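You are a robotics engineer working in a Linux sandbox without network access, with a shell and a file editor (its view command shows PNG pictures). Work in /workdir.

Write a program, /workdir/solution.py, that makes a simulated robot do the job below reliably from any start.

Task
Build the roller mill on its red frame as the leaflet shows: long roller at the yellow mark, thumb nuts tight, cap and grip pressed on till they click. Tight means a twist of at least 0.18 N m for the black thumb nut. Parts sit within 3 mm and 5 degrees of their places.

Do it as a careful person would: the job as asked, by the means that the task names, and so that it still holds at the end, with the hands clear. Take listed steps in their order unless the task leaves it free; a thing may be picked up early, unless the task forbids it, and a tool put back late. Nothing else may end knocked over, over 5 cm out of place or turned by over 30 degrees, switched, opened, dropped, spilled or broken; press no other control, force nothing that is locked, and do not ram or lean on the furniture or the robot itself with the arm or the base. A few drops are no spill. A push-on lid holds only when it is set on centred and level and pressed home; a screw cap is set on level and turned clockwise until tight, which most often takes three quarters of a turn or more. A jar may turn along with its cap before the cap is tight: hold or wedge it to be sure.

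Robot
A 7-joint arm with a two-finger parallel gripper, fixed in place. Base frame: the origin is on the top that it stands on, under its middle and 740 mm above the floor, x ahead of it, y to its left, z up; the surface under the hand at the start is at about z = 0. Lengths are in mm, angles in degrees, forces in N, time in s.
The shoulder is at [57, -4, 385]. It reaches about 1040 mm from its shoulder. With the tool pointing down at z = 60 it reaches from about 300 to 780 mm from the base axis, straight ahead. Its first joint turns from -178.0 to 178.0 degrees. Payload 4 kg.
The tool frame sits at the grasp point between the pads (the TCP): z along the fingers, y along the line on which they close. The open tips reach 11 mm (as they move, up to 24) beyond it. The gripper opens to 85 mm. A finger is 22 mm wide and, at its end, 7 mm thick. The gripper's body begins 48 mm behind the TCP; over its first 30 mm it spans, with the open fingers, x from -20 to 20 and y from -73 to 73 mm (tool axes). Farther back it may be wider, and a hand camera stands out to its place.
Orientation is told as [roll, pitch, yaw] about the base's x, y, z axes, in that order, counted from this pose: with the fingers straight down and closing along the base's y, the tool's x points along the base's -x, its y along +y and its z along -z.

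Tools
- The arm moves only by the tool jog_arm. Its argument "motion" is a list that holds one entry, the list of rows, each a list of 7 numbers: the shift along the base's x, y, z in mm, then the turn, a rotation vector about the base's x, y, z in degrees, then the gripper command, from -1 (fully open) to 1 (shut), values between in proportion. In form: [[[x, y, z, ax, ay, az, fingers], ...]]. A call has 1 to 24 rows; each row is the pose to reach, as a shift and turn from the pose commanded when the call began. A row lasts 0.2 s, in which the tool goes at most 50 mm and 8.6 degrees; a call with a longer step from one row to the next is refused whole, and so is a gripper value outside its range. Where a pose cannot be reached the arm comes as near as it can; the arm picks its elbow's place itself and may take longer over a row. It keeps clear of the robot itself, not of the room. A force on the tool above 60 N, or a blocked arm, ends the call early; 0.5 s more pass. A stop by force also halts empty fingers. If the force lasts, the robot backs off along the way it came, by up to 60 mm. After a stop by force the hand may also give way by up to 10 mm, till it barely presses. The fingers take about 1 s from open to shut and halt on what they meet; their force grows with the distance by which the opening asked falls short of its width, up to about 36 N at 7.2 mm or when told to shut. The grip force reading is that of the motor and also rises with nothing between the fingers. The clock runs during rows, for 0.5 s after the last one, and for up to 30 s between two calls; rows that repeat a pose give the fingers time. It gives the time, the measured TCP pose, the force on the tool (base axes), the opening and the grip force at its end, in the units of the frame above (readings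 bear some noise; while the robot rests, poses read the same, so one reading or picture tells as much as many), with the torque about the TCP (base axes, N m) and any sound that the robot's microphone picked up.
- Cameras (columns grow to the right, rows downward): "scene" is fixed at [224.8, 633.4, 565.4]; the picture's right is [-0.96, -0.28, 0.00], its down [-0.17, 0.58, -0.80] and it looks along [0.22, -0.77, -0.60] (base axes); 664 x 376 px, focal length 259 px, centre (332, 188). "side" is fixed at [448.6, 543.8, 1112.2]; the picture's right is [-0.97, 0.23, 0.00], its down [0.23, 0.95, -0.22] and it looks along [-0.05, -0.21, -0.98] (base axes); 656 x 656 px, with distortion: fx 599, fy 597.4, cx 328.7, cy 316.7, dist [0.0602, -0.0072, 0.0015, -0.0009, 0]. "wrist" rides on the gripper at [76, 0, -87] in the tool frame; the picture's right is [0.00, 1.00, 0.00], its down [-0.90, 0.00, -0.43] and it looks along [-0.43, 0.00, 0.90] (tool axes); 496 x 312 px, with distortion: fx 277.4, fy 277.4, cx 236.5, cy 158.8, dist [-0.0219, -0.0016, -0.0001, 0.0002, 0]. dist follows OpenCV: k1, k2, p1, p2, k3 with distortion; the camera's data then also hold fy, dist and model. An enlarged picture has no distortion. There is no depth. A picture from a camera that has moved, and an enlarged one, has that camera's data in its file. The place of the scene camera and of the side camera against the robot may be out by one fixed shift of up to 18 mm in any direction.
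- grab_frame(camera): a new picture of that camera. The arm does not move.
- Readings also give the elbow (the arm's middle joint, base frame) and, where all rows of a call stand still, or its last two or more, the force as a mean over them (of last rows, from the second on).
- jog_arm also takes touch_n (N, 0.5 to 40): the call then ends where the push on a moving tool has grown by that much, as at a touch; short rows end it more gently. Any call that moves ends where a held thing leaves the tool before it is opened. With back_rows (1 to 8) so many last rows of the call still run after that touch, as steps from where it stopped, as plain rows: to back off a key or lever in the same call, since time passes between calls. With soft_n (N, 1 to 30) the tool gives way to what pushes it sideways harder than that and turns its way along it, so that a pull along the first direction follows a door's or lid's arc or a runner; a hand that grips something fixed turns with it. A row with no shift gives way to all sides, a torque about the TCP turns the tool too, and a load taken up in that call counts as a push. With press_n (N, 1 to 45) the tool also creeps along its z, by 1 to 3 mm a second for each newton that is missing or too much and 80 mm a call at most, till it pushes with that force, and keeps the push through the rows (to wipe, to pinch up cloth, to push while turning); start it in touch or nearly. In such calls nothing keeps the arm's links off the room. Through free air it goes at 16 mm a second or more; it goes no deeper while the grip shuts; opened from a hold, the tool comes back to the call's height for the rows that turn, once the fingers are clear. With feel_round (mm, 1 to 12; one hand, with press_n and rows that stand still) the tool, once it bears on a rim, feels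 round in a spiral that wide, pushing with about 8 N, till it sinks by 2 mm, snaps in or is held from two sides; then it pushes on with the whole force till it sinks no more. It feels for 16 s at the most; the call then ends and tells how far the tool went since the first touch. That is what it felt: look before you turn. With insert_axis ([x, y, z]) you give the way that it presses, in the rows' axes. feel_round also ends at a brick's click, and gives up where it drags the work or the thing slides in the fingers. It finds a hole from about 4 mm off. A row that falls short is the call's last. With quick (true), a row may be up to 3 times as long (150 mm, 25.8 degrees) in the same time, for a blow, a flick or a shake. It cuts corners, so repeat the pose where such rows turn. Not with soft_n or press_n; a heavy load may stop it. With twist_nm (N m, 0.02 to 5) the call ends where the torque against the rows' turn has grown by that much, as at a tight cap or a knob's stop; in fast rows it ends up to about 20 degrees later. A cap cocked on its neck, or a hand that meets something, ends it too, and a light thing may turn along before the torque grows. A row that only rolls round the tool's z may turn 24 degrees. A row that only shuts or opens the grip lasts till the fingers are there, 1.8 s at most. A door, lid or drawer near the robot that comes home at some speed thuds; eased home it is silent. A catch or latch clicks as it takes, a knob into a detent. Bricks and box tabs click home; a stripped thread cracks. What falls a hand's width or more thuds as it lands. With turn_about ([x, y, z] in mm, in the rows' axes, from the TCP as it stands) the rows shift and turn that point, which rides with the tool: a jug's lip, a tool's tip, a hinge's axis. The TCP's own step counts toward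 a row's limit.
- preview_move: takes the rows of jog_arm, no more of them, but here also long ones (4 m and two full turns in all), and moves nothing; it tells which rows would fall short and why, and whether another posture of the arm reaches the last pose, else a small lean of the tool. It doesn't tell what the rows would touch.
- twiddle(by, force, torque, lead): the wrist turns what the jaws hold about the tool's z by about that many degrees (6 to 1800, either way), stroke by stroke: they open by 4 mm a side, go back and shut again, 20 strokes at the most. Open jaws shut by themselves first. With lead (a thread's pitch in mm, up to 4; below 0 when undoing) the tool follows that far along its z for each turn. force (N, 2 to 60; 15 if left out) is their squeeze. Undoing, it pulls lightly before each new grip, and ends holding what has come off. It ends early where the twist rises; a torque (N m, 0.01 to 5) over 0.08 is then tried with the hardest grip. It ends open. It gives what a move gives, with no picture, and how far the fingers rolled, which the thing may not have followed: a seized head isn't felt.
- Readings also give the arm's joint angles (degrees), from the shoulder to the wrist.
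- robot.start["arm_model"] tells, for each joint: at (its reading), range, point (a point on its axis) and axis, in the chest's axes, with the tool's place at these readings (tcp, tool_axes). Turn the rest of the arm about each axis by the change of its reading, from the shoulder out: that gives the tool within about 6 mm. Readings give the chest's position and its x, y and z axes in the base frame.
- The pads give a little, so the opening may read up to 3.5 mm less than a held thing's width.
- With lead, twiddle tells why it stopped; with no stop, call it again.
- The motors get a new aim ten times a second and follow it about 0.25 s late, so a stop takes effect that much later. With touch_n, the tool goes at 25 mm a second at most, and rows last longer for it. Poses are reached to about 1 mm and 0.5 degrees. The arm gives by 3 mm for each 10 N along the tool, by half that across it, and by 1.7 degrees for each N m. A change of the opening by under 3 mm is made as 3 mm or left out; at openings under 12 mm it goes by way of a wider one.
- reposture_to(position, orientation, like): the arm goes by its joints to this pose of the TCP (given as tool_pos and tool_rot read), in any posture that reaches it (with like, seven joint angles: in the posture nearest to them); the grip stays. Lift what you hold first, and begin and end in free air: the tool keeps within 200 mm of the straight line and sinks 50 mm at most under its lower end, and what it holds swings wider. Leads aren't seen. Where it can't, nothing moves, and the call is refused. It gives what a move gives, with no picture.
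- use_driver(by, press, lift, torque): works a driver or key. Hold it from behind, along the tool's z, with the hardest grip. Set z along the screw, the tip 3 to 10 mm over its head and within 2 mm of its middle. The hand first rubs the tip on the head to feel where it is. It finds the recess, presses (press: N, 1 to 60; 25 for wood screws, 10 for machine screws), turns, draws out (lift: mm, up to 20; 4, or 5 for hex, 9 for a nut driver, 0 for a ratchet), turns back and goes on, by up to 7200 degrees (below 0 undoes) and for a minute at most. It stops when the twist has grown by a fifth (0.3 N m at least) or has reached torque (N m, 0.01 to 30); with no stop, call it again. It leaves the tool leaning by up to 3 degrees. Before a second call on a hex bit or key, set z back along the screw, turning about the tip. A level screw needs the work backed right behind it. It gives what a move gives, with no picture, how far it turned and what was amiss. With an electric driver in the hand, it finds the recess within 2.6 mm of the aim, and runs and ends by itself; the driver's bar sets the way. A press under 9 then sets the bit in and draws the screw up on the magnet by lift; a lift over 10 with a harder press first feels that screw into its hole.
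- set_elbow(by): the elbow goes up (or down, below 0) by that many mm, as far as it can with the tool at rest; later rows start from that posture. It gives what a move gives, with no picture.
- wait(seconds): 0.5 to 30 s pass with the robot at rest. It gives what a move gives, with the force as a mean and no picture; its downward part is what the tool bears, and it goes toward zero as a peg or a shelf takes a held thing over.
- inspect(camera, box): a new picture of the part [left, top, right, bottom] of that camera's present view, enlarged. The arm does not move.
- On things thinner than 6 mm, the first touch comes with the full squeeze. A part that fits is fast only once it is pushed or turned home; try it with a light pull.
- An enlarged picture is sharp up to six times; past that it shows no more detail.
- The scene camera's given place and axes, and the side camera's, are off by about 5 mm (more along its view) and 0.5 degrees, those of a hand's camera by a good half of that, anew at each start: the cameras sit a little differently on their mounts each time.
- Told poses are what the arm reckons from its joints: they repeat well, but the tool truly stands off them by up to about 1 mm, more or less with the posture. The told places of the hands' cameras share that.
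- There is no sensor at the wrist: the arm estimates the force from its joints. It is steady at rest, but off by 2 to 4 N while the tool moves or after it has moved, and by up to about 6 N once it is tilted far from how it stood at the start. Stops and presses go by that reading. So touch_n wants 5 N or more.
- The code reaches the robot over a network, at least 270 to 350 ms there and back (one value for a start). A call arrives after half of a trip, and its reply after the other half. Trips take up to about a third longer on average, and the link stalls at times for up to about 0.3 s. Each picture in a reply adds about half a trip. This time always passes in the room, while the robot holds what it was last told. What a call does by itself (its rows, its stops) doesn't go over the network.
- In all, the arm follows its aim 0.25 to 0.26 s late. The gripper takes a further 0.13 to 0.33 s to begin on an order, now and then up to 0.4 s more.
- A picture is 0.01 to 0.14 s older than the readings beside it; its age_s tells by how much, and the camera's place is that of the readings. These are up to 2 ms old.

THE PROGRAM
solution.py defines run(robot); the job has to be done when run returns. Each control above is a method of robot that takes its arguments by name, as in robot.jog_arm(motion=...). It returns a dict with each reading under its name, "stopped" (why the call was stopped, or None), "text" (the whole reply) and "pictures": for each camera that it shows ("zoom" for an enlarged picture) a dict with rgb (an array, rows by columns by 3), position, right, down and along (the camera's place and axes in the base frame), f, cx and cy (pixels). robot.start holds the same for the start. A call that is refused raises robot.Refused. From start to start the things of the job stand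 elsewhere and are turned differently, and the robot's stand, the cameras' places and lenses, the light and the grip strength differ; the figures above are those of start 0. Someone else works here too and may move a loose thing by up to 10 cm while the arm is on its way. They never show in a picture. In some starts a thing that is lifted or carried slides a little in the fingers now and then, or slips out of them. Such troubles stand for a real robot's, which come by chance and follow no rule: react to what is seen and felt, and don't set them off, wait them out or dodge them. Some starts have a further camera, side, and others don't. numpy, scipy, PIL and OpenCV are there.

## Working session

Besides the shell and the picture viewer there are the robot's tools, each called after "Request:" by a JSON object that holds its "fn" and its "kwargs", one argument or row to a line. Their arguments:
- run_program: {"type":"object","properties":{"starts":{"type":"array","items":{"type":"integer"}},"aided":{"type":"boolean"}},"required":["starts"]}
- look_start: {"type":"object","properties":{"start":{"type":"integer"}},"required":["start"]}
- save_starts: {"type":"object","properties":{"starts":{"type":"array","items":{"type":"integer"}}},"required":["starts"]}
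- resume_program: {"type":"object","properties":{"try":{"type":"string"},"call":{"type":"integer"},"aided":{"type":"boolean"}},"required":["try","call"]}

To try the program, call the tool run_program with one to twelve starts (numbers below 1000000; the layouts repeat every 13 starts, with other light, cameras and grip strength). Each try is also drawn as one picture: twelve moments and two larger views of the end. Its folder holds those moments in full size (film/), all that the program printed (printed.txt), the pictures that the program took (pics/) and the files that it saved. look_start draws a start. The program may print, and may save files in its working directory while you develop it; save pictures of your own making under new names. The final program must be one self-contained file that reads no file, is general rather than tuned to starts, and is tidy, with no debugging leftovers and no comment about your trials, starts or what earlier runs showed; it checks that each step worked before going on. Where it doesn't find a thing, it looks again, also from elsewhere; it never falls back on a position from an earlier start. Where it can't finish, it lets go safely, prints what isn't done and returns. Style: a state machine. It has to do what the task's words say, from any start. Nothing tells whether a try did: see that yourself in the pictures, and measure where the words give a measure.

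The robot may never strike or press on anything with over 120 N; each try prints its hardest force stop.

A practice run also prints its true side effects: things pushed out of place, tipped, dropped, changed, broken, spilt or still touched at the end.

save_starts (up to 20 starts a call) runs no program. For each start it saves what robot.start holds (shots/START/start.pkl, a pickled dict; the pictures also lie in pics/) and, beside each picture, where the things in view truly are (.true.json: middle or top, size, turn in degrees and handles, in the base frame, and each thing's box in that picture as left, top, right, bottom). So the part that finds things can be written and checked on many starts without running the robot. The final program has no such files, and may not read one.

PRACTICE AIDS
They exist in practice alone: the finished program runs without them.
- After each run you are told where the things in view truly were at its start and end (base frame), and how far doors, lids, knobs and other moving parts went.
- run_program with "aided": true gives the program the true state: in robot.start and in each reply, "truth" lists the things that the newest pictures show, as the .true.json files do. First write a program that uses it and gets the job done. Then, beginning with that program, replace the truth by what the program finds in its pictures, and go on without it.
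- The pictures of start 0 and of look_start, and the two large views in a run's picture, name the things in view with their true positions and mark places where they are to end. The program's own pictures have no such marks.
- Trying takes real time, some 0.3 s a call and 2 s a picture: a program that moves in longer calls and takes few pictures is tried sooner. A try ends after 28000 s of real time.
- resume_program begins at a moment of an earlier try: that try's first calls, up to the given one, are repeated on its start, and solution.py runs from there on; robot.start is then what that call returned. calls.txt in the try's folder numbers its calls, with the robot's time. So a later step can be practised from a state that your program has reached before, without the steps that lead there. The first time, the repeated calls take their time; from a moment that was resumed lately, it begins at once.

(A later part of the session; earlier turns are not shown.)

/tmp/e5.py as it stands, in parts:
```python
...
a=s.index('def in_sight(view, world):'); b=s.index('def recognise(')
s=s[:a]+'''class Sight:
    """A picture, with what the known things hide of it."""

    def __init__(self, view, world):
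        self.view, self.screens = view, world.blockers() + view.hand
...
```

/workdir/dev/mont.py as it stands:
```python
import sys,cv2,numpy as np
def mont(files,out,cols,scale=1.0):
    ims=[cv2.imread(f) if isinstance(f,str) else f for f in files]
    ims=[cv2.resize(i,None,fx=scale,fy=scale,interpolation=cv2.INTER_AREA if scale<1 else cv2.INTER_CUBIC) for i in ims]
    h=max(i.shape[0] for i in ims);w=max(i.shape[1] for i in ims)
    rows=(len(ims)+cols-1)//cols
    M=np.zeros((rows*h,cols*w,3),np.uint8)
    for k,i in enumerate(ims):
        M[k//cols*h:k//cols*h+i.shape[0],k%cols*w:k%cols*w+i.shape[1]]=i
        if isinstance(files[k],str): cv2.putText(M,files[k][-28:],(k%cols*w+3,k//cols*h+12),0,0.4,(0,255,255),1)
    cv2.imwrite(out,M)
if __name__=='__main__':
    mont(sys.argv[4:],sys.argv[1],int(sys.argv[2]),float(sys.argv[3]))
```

Request:
{"fn": "run_program", "kwargs": {
  "starts": [119,120,121,122,123,124,125,126,127,128,129,130]
}}

```text
start 119: the program ran to its end; ended at 1969 s after 777 calls; force stops 0; side effects: none; picture: runs/049_start119/film.png
truly, at the start (base frame, mm): bronze bush middle [448.0, 82.0, 9.0], turned -46.0 degrees; bronze bush middle [817.0, 356.0, 9.0], turned -24.0 degrees; long drive roller middle [562.0, 153.0, 69.0], turned 168.0 degrees; roller washer middle [697.0, 260.0, 39.0], turned -159.0 degrees; spacer tube middle [749.0, 280.0, 65.0], turned -159.0 degrees; cheek panel middle [790.0, 172.0, 65.0], turned -159.0 degrees; roller gear middle [257.0, 354.0, 10.0], turned -113.0 degrees; bronze bush middle [387.0, 432.0, 9.0], turned 41.0 degrees; bronze bush middle [476.0, 316.0, 9.0], turned 138.0 degrees; short idler roller middle [481.0, 144.0, 60.0], turned 103.0 degrees; roller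 washer middle [717.0, 208.0, 39.0], turned -159.0 degrees; spacer tube middle [769.0, 228.0, 65.0], turned -159.0 degrees; cheek panel middle [744.0, 154.0, 65.0], turned -159.0 degrees; roller gear middle [365.0, 49.0, 10.0], turned -31.0 degrees; bearing plate middle [191.0, 107.0, 6.0], turned -163.0 degrees; crank arm middle [-31.0, 285.0, 18.0], turned -90.0 degrees
truly, at the end (base frame, mm): bronze bush middle [373.0, 220.0, 29.0], turned -144.0 degrees; bronze bush middle [373.0, 220.0, 115.0], turned -100.0 degrees; long drive roller middle [407.0, 220.0, 93.0], turned -120.0 degrees; roller washer middle [407.0, 220.0, 101.0], turned -120.0 degrees; spacer tube middle [456.0, 220.0, 67.0], turned -180.0 degrees; cheek panel middle [348.0, 220.0, 67.0], turned 0.0 degrees; roller gear middle [373.0, 220.0, 134.0], turned -7.0 degrees; bronze bush middle [407.0, 219.0, 115.0], turned 34.0 degrees; bronze bush middle [407.0, 220.0, 29.0], turned 129.0 degrees; short idler roller middle [373.0, 220.0, 84.0], turned 168.0 degrees; roller washer middle [373.0, 220.0, 101.0], turned -117.0 degrees; spacer tube middle [324.0, 220.0, 67.0], turned 150.0 degrees; cheek panel middle [432.0, 220.0, 67.0], turned -180.0 degrees; roller gear middle [407.0, 220.0, 134.0], turned -68.0 degrees; bearing plate middle [389.0, 220.0, 110.0], turned -180.0 degrees; crank arm middle [424.0, 249.0, 161.0], turned 60.0 degrees
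gear on the short roller: the part would not go in
The mill is built.

start 120: the program ran to its end; ended at 1975 s after 802 calls; force stops 0; side effects: none; picture: runs/049_start120/film.png
truly, at the start (base frame, mm): bronze bush middle [357.0, 435.0, 9.0], turned 121.0 degrees; bronze bush middle [506.0, 493.0, 9.0], turned 87.0 degrees; long drive roller middle [705.0, 185.0, 69.0], turned -128.0 degrees; roller washer middle [698.0, 397.0, 39.0], turned 173.0 degrees; spacer tube middle [753.0, 390.0, 65.0], turned 173.0 degrees; cheek panel middle [738.0, 276.0, 65.0], turned 173.0 degrees; roller gear middle [455.0, 162.0, 10.0], turned 164.0 degrees; bronze bush middle [491.0, 363.0, 9.0], turned -66.0 degrees; bronze bush middle [487.0, 257.0, 23.0], turned -34.0 degrees; short idler roller middle [589.0, 125.0, 60.0], turned -35.0 degrees; roller washer middle [691.0, 342.0, 39.0], turned 173.0 degrees; spacer tube middle [746.0, 335.0, 65.0], turned 173.0 degrees; cheek panel middle [689.0, 282.0, 65.0], turned 173.0 degrees; roller gear middle [35.0, 480.0, 10.0], turned 87.0 degrees; bearing plate middle [261.0, 138.0, 6.0], turned 19.0 degrees; crank arm middle [114.0, 458.0, 18.0], turned 78.0 degrees
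truly, at the end (base frame, mm): bronze bush middle [407.0, 270.0, 115.0], turned 93.0 degrees; bronze bush middle [373.0, 270.0, 115.0], turned 81.0 degrees; long drive roller middle [407.0, 270.0, 93.0], turned -119.0 degrees; roller washer middle [374.0, 270.0, 101.0], turned 140.0 degrees; spacer tube middle [324.0, 270.0, 67.0], turned 120.0 degrees; cheek panel middle [348.0, 270.0, 67.0], turned 0.0 degrees; roller gear middle [407.0, 270.0, 134.0], turned 115.0 degrees; bronze bush middle [373.0, 270.0, 29.0], turned -110.0 degrees; bronze bush middle [407.0, 270.0, 29.0], turned -22.0 degrees; short idler roller middle [374.0, 270.0, 84.0], turned -40.0 degrees; roller washer middle [407.0, 270.0, 101.0], turned 152.0 degrees; spacer tube middle [456.0, 270.0, 67.0], turned 135.0 degrees; cheek panel middle [432.0, 270.0, 67.0], turned -180.0 degrees; roller gear middle [373.0, 270.0, 134.0], turned -42.0 degrees; bearing plate middle [390.0, 270.0, 110.0], turned 0.0 degrees; crank arm middle [424.0, 299.0, 161.0], turned 61.0 degrees
The mill is built.

start 121: the program ran to its end; ended at 1927 s after 794 calls; force stops 0; side effects: none; picture: runs/049_start121/film.png
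truly, at the start (base frame, mm): bronze bush middle [354.0, 487.0, 9.0], turned -174.0 degrees; bronze bush middle [503.0, 184.0, 9.0], turned 57.0 degrees; long drive roller middle [665.0, 167.0, 69.0], turned 113.0 degrees; roller washer middle [653.0, 375.0, 39.0], turned -178.0 degrees; spacer tube middle [708.0, 377.0, 65.0], turned -178.0 degrees; cheek panel middle [712.0, 262.0, 65.0], turned -178.0 degrees; roller gear middle [1.0, 286.0, 10.0], turned -157.0 degrees; bronze bush middle [506.0, 452.0, 9.0], turned -130.0 degrees; bronze bush middle [417.0, 126.0, 9.0], turned -139.0 degrees; short idler roller middle [568.0, 132.0, 60.0], turned 22.0 degrees; roller washer middle [655.0, 320.0, 39.0], turned -178.0 degrees; spacer tube middle [710.0, 322.0, 65.0], turned -178.0 degrees; cheek panel middle [662.0, 260.0, 65.0], turned -178.0 degrees; roller gear middle [173.0, 353.0, 10.0], turned 4.0 degrees; bearing plate middle [177.0, 119.0, 6.0], turned -178.0 degrees; crank arm middle [54.0, 429.0, 18.0], turned 97.0 degrees
truly, at the end (base frame, mm): bronze bush middle [357.0, 270.0, 115.0], turned 179.0 degrees; bronze bush middle [323.0, 270.0, 29.0], turned 26.0 degrees; long drive roller middle [357.0, 270.0, 93.0], turned 121.0 degrees; roller washer middle [323.0, 270.0, 101.0], turned -176.0 degrees; spacer tube middle [274.0, 270.0, 67.0], turned 119.0 degrees; cheek panel middle [298.0, 270.0, 67.0], turned 180.0 degrees; roller gear middle [323.0, 270.0, 134.0], turned 76.0 degrees; bronze bush middle [323.0, 270.0, 115.0], turned -165.0 degrees; bronze bush middle [357.0, 270.0, 29.0], turned 144.0 degrees; short idler roller middle [323.0, 270.0, 84.0], turned 19.0 degrees; roller washer middle [357.0, 269.0, 101.0], turned -179.0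 degrees; spacer tube middle [406.0, 271.0, 67.0], turned 144.0 degrees; cheek panel middle [382.0, 270.0, 67.0], turned 180.0 degrees; roller gear middle [357.0, 270.0, 134.0], turned -121.0 degrees; bearing plate middle [340.0, 270.0, 110.0], turned -180.0 degrees; crank arm middle [374.0, 299.0, 161.0], turned 60.0 degrees
The mill is built.

start 122: the program ran to its end; ended at 1836 s after 744 calls; force stops 0; side effects: none; picture: runs/049_start122/film.png
truly, at the start (base frame, mm): bronze bush middle [420.0, -195.0, 9.0], turned -96.0 degrees; bronze bush middle [692.0, 12.0, 9.0], turned 80.0 degrees; long drive roller middle [560.0, -312.0, 69.0], turned 61.0 degrees; roller washer middle [744.0, -205.0, 39.0], turned 136.0 degrees; spacer tube middle [783.0, -243.0, 65.0], turned 136.0 degrees; cheek panel middle [703.0, -326.0, 65.0], turned 136.0 degrees; roller gear middle [330.0, -85.0, 10.0], turned -54.0 degrees; bronze bush middle [813.0, -150.0, 9.0], turned 49.0 degrees; bronze bush middle [523.0, -3.0, 9.0], turned -65.0 degrees; short idler roller middle [478.0, -250.0, 60.0], turned 36.0 degrees; roller washer middle [705.0, -244.0, 39.0], turned 136.0 degrees; spacer tube middle [745.0, -283.0, 65.0], turned 136.0 degrees; cheek panel middle [667.0, -291.0, 65.0], turned 136.0 degrees; roller gear middle [303.0, 246.0, 10.0], turned 103.0 degrees; bearing plate middle [218.0, 152.0, 6.0], turned 163.0 degrees; crank arm middle [257.0, 292.0, 18.0], turned 44.0 degrees
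truly, at the end (base frame, mm): bronze bush middle [420.0, -37.0, 29.0], turned -140.0 degrees; bronze bush middle [443.0, -61.0, 115.0], turned 92.0 degrees; long drive roller middle [443.0, -62.0, 93.0], turned 74.0 degrees; roller washer middle [420.0, -37.0, 101.0], turned 148.0 degrees; spacer tube middle [384.0, -3.0, 67.0], turned 75.0 degrees; cheek panel middle [402.0, -20.0, 67.0], turned 135.0 degrees; roller gear middle [443.0, -62.0, 134.0], turned 9.0 degrees; bronze bush middle [419.0, -37.0, 115.0], turned 1.0 degrees; bronze bush middle [443.0, -61.0, 29.0], turned -125.0 degrees; short idler roller middle [420.0, -37.0, 84.0], turned 58.0 degrees; roller washer middle [443.0, -61.0, 101.0], turned 134.0 degrees; spacer tube middle [478.0, -96.0, 67.0], turned 125.0 degrees; cheek panel middle [461.0, -79.0, 67.0], turned 135.0 degrees; roller gear middle [420.0, -37.0, 134.0], turned 5.0 degrees; bearing plate middle [431.0, -49.0, 110.0], turned 135.0 degrees; crank arm middle [476.0, -54.0, 161.0], turned 13.0 degrees
crank: the part slipped out of the fingers
The mill is built.

start 123: the program ran to its end; ended at 1935 s after 757 calls; force stops 0; side effects: none; picture: runs/049_start123/film.png
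truly, at the start (base frame, mm): bronze bush middle [514.0, 427.0, 10.0], turned 12.0 degrees; bronze bush middle [519.0, 322.0, 9.0], turned 130.0 degrees; long drive roller middle [621.0, 95.0, 69.0], turned -161.0 degrees; roller washer middle [729.0, 309.0, 39.0], turned 165.0 degrees; spacer tube middle [782.0, 294.0, 65.0], turned 165.0 degrees; cheek panel middle [752.0, 183.0, 65.0], turned 165.0 degrees; roller gear middle [479.0, 384.0, 10.0], turned 106.0 degrees; bronze bush middle [688.0, 110.0, 9.0], turned 96.0 degrees; bronze bush middle [489.0, 133.0, 9.0], turned -124.0 degrees; short idler roller middle [588.0, 91.0, 16.0], turned -11.0 degrees; roller washer middle [715.0, 256.0, 39.0], turned 165.0 degrees; spacer tube middle [768.0, 241.0, 65.0], turned 165.0 degrees; cheek panel middle [704.0, 197.0, 65.0], turned 165.0 degrees; roller gear middle [251.0, 291.0, 10.0], turned 96.0 degrees; bearing plate middle [183.0, 128.0, 6.0], turned -6.0 degrees; crank arm middle [85.0, 272.0, 18.0], turned 65.0 degrees
truly, at the end (base frame, mm): bronze bush middle [373.0, 220.0, 115.0], turned -132.0 degrees; bronze bush middle [373.0, 220.0, 29.0], turned 86.0 degrees; long drive roller middle [407.0, 219.0, 93.0], turned -177.0 degrees; roller washer middle [374.0, 219.0, 101.0], turned 162.0 degrees; spacer tube middle [324.0, 220.0, 67.0], turned -46.0 degrees; cheek panel middle [349.0, 220.0, 67.0], turned 180.0 degrees; roller gear middle [373.0, 220.0, 134.0], turned 49.0 degrees; bronze bush middle [408.0, 220.0, 115.0], turned 132.0 degrees; bronze bush middle [407.0, 220.0, 29.0], turned -95.0 degrees; short idler roller middle [373.0, 220.0, 84.0], turned -19.0 degrees; roller washer middle [407.0, 219.0, 101.0], turned 154.0 degrees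; spacer tube middle [456.0, 220.0, 67.0], turned 134.0 degrees; cheek panel middle [431.0, 220.0, 67.0], turned -179.0 degrees; roller gear middle [407.0, 219.0, 134.0], turned -4.0 degrees; bearing plate middle [390.0, 220.0, 110.0], turned 0.0 degrees; crank arm middle [424.0, 249.0, 161.0], turned 61.0 degrees
The mill is built.

start 124: the program ran to its end; ended at 2135 s after 817 calls; force stops 0; side effects: none; picture: runs/049_start124/film.png
truly, at the start (base frame, mm): bronze bush middle [365.0, 373.0, 9.0], turned 88.0 degrees; bronze bush middle [536.0, 294.0, 9.0], turned 145.0 degrees; long drive roller middle [656.0, 167.0, 69.0], turned 33.0 degrees; roller washer middle [696.0, 374.0, 39.0], turned 176.0 degrees; spacer tube middle [751.0, 370.0, 65.0], turned 176.0 degrees; cheek panel middle [743.0, 255.0, 65.0], turned 176.0 degrees; roller gear middle [161.0, 403.0, 10.0], turned -103.0 degrees; bronze bush middle [751.0, 176.0, 9.0], turned 20.0 degrees; bronze bush middle [774.0, 460.0, 9.0], turned -94.0 degrees; short idler roller middle [577.0, 166.0, 60.0], turned 13.0 degrees; roller washer middle [692.0, 319.0, 39.0], turned 176.0 degrees; spacer tube middle [747.0, 315.0, 65.0], turned 176.0 degrees; cheek panel middle [693.0, 259.0, 65.0], turned 176.0 degrees; roller gear middle [-61.0, 326.0, 10.0], turned -62.0 degrees; bearing plate middle [90.0, 301.0, 6.0], turned -170.0 degrees; crank arm middle [408.0, 425.0, 18.0], turned 70.0 degrees
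truly, at the end (base frame, mm): bronze bush middle [407.0, 270.0, 115.0], turned 139.0 degrees; bronze bush middle [373.0, 270.0, 115.0], turned 78.0 degrees; long drive roller middle [407.0, 270.0, 93.0], turned 60.0 degrees; roller washer middle [373.0, 270.0, 101.0], turned 139.0 degrees; spacer tube middle [324.0, 270.0, 67.0], turned 134.0 degrees; cheek panel middle [348.0, 270.0, 67.0], turned 0.0 degrees; roller gear middle [407.0, 270.0, 134.0], turned -127.0 degrees; bronze bush middle [407.0, 270.0, 29.0], turned 64.0 degrees; bronze bush middle [373.0, 270.0, 29.0], turned 50.0 degrees; short idler roller middle [373.0, 270.0, 84.0], turned 20.0 degrees; roller washer middle [407.0, 270.0, 101.0], turned 165.0 degrees; spacer tube middle [456.0, 270.0, 67.0], turned 134.0 degrees; cheek panel middle [432.0, 270.0, 67.0], turned 180.0 degrees; roller gear middle [373.0, 270.0, 134.0], turned -158.0 degrees; bearing plate middle [390.0, 270.0, 110.0], turned 180.0 degrees; crank arm middle [424.0, 299.0, 161.0], turned 60.0 degrees
The mill is built.

start 125: the program ran to its end; ended at 1882 s after 704 calls; force stops 0; side effects: none; picture: runs/049_start125/film.png
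truly, at the start (base frame, mm): bronze bush middle [330.0, 303.0, 9.0], turned -8.0 degrees; bronze bush middle [424.0, 333.0, 9.0], turned -113.0 degrees; long drive roller middle [618.0, 95.0, 69.0], turned -173.0 degrees; roller washer middle [669.0, 299.0, 39.0], turned -178.0 degrees; spacer tube middle [724.0, 301.0, 65.0], turned -178.0 degrees; cheek panel middle [728.0, 186.0, 65.0], turned -178.0 degrees; roller gear middle [468.0, 109.0, 10.0], turned 57.0 degrees; bronze bush middle [796.0, 338.0, 9.0], turned 12.0 degrees; bronze bush middle [640.0, 381.0, 9.0], turned 89.0 degrees; short idler roller middle [553.0, 90.0, 60.0], turned 94.0 degrees; roller washer middle [671.0, 244.0, 39.0], turned -178.0 degrees; spacer tube middle [726.0, 246.0, 65.0], turned -178.0 degrees; cheek panel middle [678.0, 185.0, 65.0], turned -178.0 degrees; roller gear middle [187.0, 291.0, 10.0], turned 146.0 degrees; bearing plate middle [-72.0, 307.0, 6.0], turned 1.0 degrees; crank arm middle [278.0, 88.0, 18.0], turned -64.0 degrees
truly, at the end (base frame, mm): bronze bush middle [357.0, 220.0, 29.0], turned -117.0 degrees; bronze bush middle [323.0, 220.0, 29.0], turned -171.0 degrees; long drive roller middle [356.0, 219.0, 93.0], turned -119.0 degrees; roller washer middle [322.0, 220.0, 101.0], turned -169.0 degrees; spacer tube middle [274.0, 220.0, 67.0], turned -45.0 degrees; cheek panel middle [299.0, 220.0, 67.0], turned 180.0 degrees; roller gear middle [357.0, 220.0, 134.0], turned 56.0 degrees; bronze bush middle [322.0, 220.0, 115.0], turned -56.0 degrees; bronze bush middle [357.0, 220.0, 115.0], turned 113.0 degrees; short idler roller middle [323.0, 220.0, 84.0], turned 131.0 degrees; roller washer middle [357.0, 219.0, 101.0], turned -150.0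 degrees; spacer tube middle [406.0, 220.0, 67.0], turned 166.0 degrees; cheek panel middle [381.0, 220.0, 67.0], turned -180.0 degrees; roller gear middle [323.0, 220.0, 134.0], turned 138.0 degrees; bearing plate middle [340.0, 220.0, 110.0], turned -180.0 degrees; crank arm middle [373.0, 249.0, 161.0], turned 61.0 degrees
The mill is built.

start 126: the program ran to its end; ended at 1914 s after 754 calls; force stops 0; side effects: none; picture: runs/049_start126/film.png
truly, at the start (base frame, mm): bronze bush middle [469.0, 25.0, 9.0], turned -119.0 degrees; bronze bush middle [602.0, 24.0, 9.0], turned 139.0 degrees; long drive roller middle [559.0, -35.0, 69.0], turned 7.0 degrees; roller washer middle [736.0, 259.0, 39.0], turned 179.0 degrees; spacer tube middle [791.0, 258.0, 65.0], turned 179.0 degrees; cheek panel middle [790.0, 143.0, 65.0], turned 179.0 degrees; roller gear middle [381.0, 294.0, 10.0], turned 136.0 degrees; bronze bush middle [457.0, 231.0, 9.0], turned -175.0 degrees; bronze bush middle [392.0, 25.0, 9.0], turned -110.0 degrees; short idler roller middle [519.0, 33.0, 16.0], turned -179.0 degrees; roller washer middle [736.0, 204.0, 39.0], turned 179.0 degrees; spacer tube middle [791.0, 203.0, 65.0], turned 179.0 degrees; cheek panel middle [740.0, 144.0, 65.0], turned 179.0 degrees; roller gear middle [192.0, 241.0, 10.0], turned -110.0 degrees; bearing plate middle [230.0, -14.0, 6.0], turned -176.0 degrees; crank arm middle [150.0, 132.0, 18.0], turned -135.0 degrees
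truly, at the end (base frame, mm): bronze bush middle [373.0, 121.0, 29.0], turned 0.0 degrees; bronze bush middle [373.0, 121.0, 115.0], turned 162.0 degrees; long drive roller middle [407.0, 120.0, 93.0], turned 59.0 degrees; roller washer middle [373.0, 121.0, 101.0], turned 162.0 degrees; spacer tube middle [324.0, 120.0, 67.0], turned -29.0 degrees; cheek panel middle [348.0, 120.0, 67.0], turned 0.0 degrees; roller gear middle [407.0, 120.0, 134.0], turned 175.0 degrees; bronze bush middle [407.0, 120.0, 115.0], turned 168.0 degrees; bronze bush middle [406.0, 120.0, 29.0], turned 169.0 degrees; short idler roller middle [373.0, 121.0, 84.0], turned -168.0 degrees; roller washer middle [407.0, 119.0, 101.0], turned -166.0 degrees; spacer tube middle [456.0, 120.0, 67.0], turned 151.0 degrees; cheek panel middle [432.0, 120.0, 67.0], turned -180.0 degrees; roller gear middle [373.0, 121.0, 134.0], turned -165.0 degrees; bearing plate middle [390.0, 121.0, 110.0], turned 180.0 degrees; crank arm middle [424.0, 149.0, 161.0], turned 60.0 degrees
The mill is built.

start 127: the program ran to its end; ended at 2440 s after 980 calls; force stops 0; side effects: none; picture: runs/049_start127/film.png
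truly, at the start (base frame, mm): bronze bush middle [618.0, 422.0, 9.0], turned -87.0 degrees; bronze bush middle [520.0, 278.0, 9.0], turned -110.0 degrees; long drive roller middle [561.0, 136.0, 69.0], turned -65.0 degrees; roller washer middle [714.0, 333.0, 39.0], turned 171.0 degrees; spacer tube middle [768.0, 324.0, 65.0], turned 171.0 degrees; cheek panel middle [750.0, 210.0, 65.0], turned 171.0 degrees; roller gear middle [304.0, 343.0, 10.0], turned 22.0 degrees; bronze bush middle [508.0, 82.0, 9.0], turned 90.0 degrees; bronze bush middle [627.0, 85.0, 9.0], turned -97.0 degrees; short idler roller middle [497.0, 191.0, 74.0], turned 167.0 degrees; roller washer middle [705.0, 278.0, 39.0], turned 171.0 degrees; spacer tube middle [759.0, 270.0, 65.0], turned 171.0 degrees; cheek panel middle [700.0, 218.0, 65.0], turned 171.0 degrees; roller gear middle [235.0, 112.0, 10.0], turned 150.0 degrees; bearing plate middle [386.0, 97.0, 6.0], turned 178.0 degrees; crank arm middle [169.0, 206.0, 18.0], turned -156.0 degrees
truly, at the end (base frame, mm): bronze bush middle [407.0, 220.0, 115.0], turned -79.0 degrees; bronze bush middle [407.0, 219.0, 29.0], turned -146.0 degrees; long drive roller middle [407.0, 219.0, 93.0], turned -59.0 degrees; roller washer middle [374.0, 220.0, 101.0], turned -167.0 degrees; spacer tube middle [324.0, 220.0, 67.0], turned -51.0 degrees; cheek panel middle [348.0, 220.0, 67.0], turned -180.0 degrees; roller gear middle [407.0, 220.0, 134.0], turned -5.0 degrees; bronze bush middle [373.0, 221.0, 115.0], turned -167.0 degrees; bronze bush middle [373.0, 220.0, 29.0], turned -92.0 degrees; short idler roller middle [373.0, 220.0, 84.0], turned 162.0 degrees; roller washer middle [407.0, 220.0, 101.0], turned 166.0 degrees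; spacer tube middle [456.0, 220.0, 67.0], turned 115.0 degrees; cheek panel middle [431.0, 220.0, 67.0], turned -180.0 degrees; roller gear middle [373.0, 220.0, 134.0], turned 167.0 degrees; bearing plate middle [390.0, 220.0, 110.0], turned -180.0 degrees; crank arm middle [424.0, 249.0, 161.0], turned 59.0 degrees
bush at the other side: the part slipped out of the fingers
upper bush on the short roller: the part slipped out of the fingers
gear on the short roller: the gear is no longer there
The mill is built.

start 128: the program ran to its end; ended at 1774 s after 686 calls; force stops 0; side effects: none; picture: runs/049_start128/film.png
truly, at the start (base frame, mm): bronze bush middle [327.0, 362.0, 9.0], turned 122.0 degrees; bronze bush middle [385.0, 357.0, 9.0], turned 94.0 degrees; long drive roller middle [725.0, 117.0, 69.0], turned 34.0 degrees; roller washer middle [715.0, 322.0, 39.0], turned 180.0 degrees; spacer tube middle [770.0, 322.0, 65.0], turned 180.0 degrees; cheek panel middle [770.0, 207.0, 65.0], turned 180.0 degrees; roller gear middle [393.0, 106.0, 10.0], turned -42.0 degrees; bronze bush middle [513.0, 148.0, 9.0], turned -172.0 degrees; bronze bush middle [610.0, 409.0, 9.0], turned 26.0 degrees; short idler roller middle [643.0, 121.0, 60.0], turned -158.0 degrees; roller washer middle [715.0, 267.0, 39.0], turned 180.0 degrees; spacer tube middle [770.0, 267.0, 65.0], turned 180.0 degrees; cheek panel middle [720.0, 207.0, 65.0], turned 180.0 degrees; roller gear middle [219.0, 308.0, 10.0], turned 3.0 degrees; bearing plate middle [238.0, 127.0, 6.0], turned 112.0 degrees; crank arm middle [-21.0, 377.0, 18.0], turned -69.0 degrees
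truly, at the end (base frame, mm): bronze bush middle [407.0, 220.0, 115.0], turned 143.0 degrees; bronze bush middle [372.0, 220.0, 29.0], turned 49.0 degrees; long drive roller middle [407.0, 220.0, 93.0], turned 56.0 degrees; roller washer middle [373.0, 221.0, 101.0], turned 176.0 degrees; spacer tube middle [324.0, 220.0, 67.0], turned -46.0 degrees; cheek panel middle [349.0, 220.0, 67.0], turned 0.0 degrees; roller gear middle [407.0, 220.0, 134.0], turned -65.0 degrees; bronze bush middle [407.0, 220.0, 29.0], turned 172.0 degrees; bronze bush middle [372.0, 220.0, 115.0], turned 39.0 degrees; short idler roller middle [372.0, 221.0, 84.0], turned -139.0 degrees; roller washer middle [407.0, 220.0, 101.0], turned -139.0 degrees; spacer tube middle [456.0, 220.0, 67.0], turned 151.0 degrees; cheek panel middle [432.0, 220.0, 67.0], turned -180.0 degrees; roller gear middle [372.0, 221.0, 134.0], turned -75.0 degrees; bearing plate middle [389.0, 220.0, 110.0], turned 0.0 degrees; crank arm middle [424.0, 249.0, 161.0], turned 59.0 degrees
The mill is built.

start 129: the program ran to its end; ended at 1876 s after 748 calls; force stops 0; side effects: none; picture: runs/049_start129/film.png
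truly, at the start (base frame, mm): bronze bush middle [418.0, 303.0, 9.0], turned 62.0 degrees; bronze bush middle [374.0, 366.0, 9.0], turned 160.0 degrees; long drive roller middle [689.0, 133.0, 69.0], turned -107.0 degrees; roller washer middle [666.0, 347.0, 39.0], turned -169.0 degrees; spacer tube middle [720.0, 357.0, 65.0], turned -169.0 degrees; cheek panel middle [741.0, 244.0, 65.0], turned -169.0 degrees; roller gear middle [373.0, 111.0, 10.0], turned 36.0 degrees; bronze bush middle [817.0, 339.0, 9.0], turned 62.0 degrees; bronze bush middle [330.0, 337.0, 9.0], turned 7.0 degrees; short idler roller middle [614.0, 161.0, 60.0], turned 98.0 degrees; roller washer middle [676.0, 293.0, 39.0], turned -169.0 degrees; spacer tube middle [730.0, 303.0, 65.0], turned -169.0 degrees; cheek panel middle [692.0, 235.0, 65.0], turned -169.0 degrees; roller gear middle [255.0, 299.0, 10.0], turned -72.0 degrees; bearing plate middle [194.0, 168.0, 6.0], turned 143.0 degrees; crank arm middle [224.0, 390.0, 18.0], turned -26.0 degrees
truly, at the end (base frame, mm): bronze bush middle [406.0, 220.0, 29.0], turned 25.0 degrees; bronze bush middle [407.0, 220.0, 115.0], turned 145.0 degrees; long drive roller middle [407.0, 219.0, 93.0], turned -117.0 degrees; roller washer middle [372.0, 220.0, 101.0], turned 169.0 degrees; spacer tube middle [324.0, 220.0, 67.0], turned 135.0 degrees; cheek panel middle [349.0, 220.0, 67.0], turned 180.0 degrees; roller gear middle [407.0, 219.0, 134.0], turned 177.0 degrees; bronze bush middle [372.0, 220.0, 115.0], turned -14.0 degrees; bronze bush middle [373.0, 220.0, 29.0], turned 19.0 degrees; short idler roller middle [372.0, 220.0, 84.0], turned 109.0 degrees; roller washer middle [407.0, 219.0, 101.0], turned 168.0 degrees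; spacer tube middle [456.0, 219.0, 67.0], turned 161.0 degrees; cheek panel middle [432.0, 220.0, 67.0], turned -180.0 degrees; roller gear middle [372.0, 220.0, 134.0], turned -135.0 degrees; bearing plate middle [389.0, 220.0, 110.0], turned -180.0 degrees; crank arm middle [423.0, 249.0, 161.0], turned 61.0 degrees
gear on the long roller: the part slipped out of the fingers
crank: the part slipped out of the fingers
The mill is built.

start 130: the program ran to its end; ended at 2573 s after 1049 calls; force stops 0; side effects: none; picture: runs/049_start130/film.png
truly, at the start (base frame, mm): bronze bush middle [414.0, 332.0, 9.0], turned 148.0 degrees; bronze bush middle [415.0, 63.0, 9.0], turned -7.0 degrees; long drive roller middle [679.0, 78.0, 69.0], turned 147.0 degrees; roller washer middle [647.0, 317.0, 39.0], turned -177.0 degrees; spacer tube middle [702.0, 319.0, 65.0], turned -177.0 degrees; cheek panel middle [707.0, 205.0, 65.0], turned -177.0 degrees; roller gear middle [-14.0, 263.0, 10.0], turned -135.0 degrees; bronze bush middle [472.0, 323.0, 9.0], turned -22.0 degrees; bronze bush middle [269.0, 394.0, 9.0], turned 139.0 degrees; short idler roller middle [579.0, 137.0, 60.0], turned 40.0 degrees; roller washer middle [649.0, 262.0, 39.0], turned -177.0 degrees; spacer tube middle [704.0, 265.0, 65.0], turned -177.0 degrees; cheek panel middle [657.0, 202.0, 65.0], turned -177.0 degrees; roller gear middle [150.0, 95.0, 10.0], turned 156.0 degrees; bearing plate middle [300.0, 48.0, 6.0], turned 174.0 degrees; crank arm middle [-126.0, 186.0, 18.0], turned -152.0 degrees
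truly, at the end (base frame, mm): bronze bush middle [323.0, 170.0, 29.0], turned -89.0 degrees; bronze bush middle [323.0, 171.0, 115.0], turned -124.0 degrees; long drive roller middle [357.0, 170.0, 93.0], turned -179.0 degrees; roller washer middle [322.0, 170.0, 101.0], turned -180.0 degrees; spacer tube middle [274.0, 171.0, 67.0], turned -69.0 degrees; cheek panel middle [298.0, 170.0, 67.0], turned -180.0 degrees; roller gear middle [357.0, 171.0, 134.0], turned 120.0 degrees; bronze bush middle [357.0, 170.0, 29.0], turned 93.0 degrees; bronze bush middle [357.0, 170.0, 115.0], turned 178.0 degrees; short idler roller middle [323.0, 170.0, 84.0], turned 75.0 degrees; roller washer middle [356.0, 171.0, 101.0], turned -178.0 degrees; spacer tube middle [406.0, 171.0, 67.0], turned -172.0 degrees; cheek panel middle [381.0, 170.0, 67.0], turned -180.0 degrees; roller gear middle [323.0, 171.0, 134.0], turned 134.0 degrees; bearing plate middle [340.0, 171.0, 110.0], turned 180.0 degrees; crank arm middle [373.0, 200.0, 161.0], turned 61.0 degrees
bush at the marked side: the bush is no longer there
spacer tube at the marked side: the part slipped out of the fingers
spacer tube at the other side: the part slipped out of the fingers
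thumb nut at the other side: the part slipped out of the fingers
The mill is built.
```

```bash
cd /workdir && ls runs/049_start119 runs/049_start119/film | head -40; ls runs/049_start119/pics | tail -5; python - <<'E'
import glob,cv2,sys
sys.path.insert(0,'dev')
from mont import mont
ims=[]
for s in range(119,131):
    f=cv2.imread(f'runs/049_start{s}/film.png'); im=f[600:,640:].copy()
    cv2.putText(im,str(s),(5,20),0,0.7,(0,255,255),2); ims.append(im)
mont(ims,'view/a.png',4,0.7)
E
```

```text
runs/049_start119:
calls.txt
film
film.png
pics
printed.txt
solution.py

runs/049_start119/film:
00_0s.png
01_66s.png
02_105s.png
03_173s.png
04_283s.png
05_399s.png
06_610s.png
07_793s.png
08_1031s.png
09_1402s.png
10_1646s.png
11_1969s.png
835_zoom.png
838_zoom.json
838_zoom.png
839_zoom.json
839_zoom.png
```

View /workdir/view/a.png

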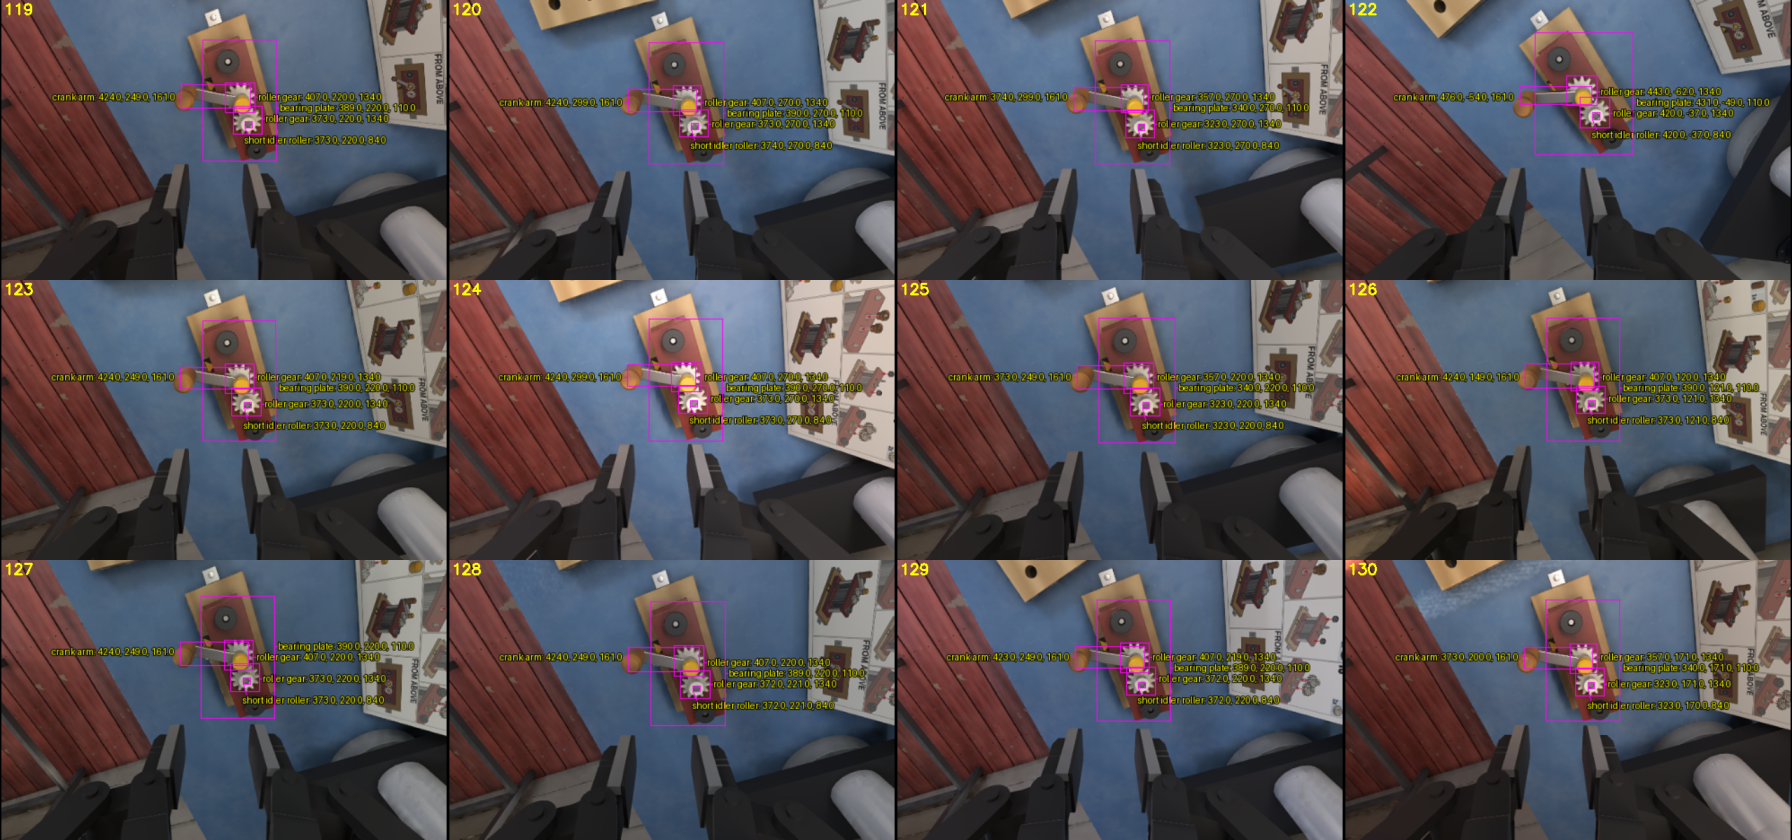

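```bash
cd /workdir && md5sum solution.py /tmp/final_c.py && python3 -m py_compile solution.py && echo compiled && wc -l solution.py && grep -nE "open\(|pickle|imread|imwrite|np\.load|np\.save|truth|DEBUG" solution.py | head
```

```text
cd49d50202f8499fc36559a9844b4545  solution.py
cd49d50202f8499fc36559a9844b4545  /tmp/final_c.py
compiled
2506 solution.py
```

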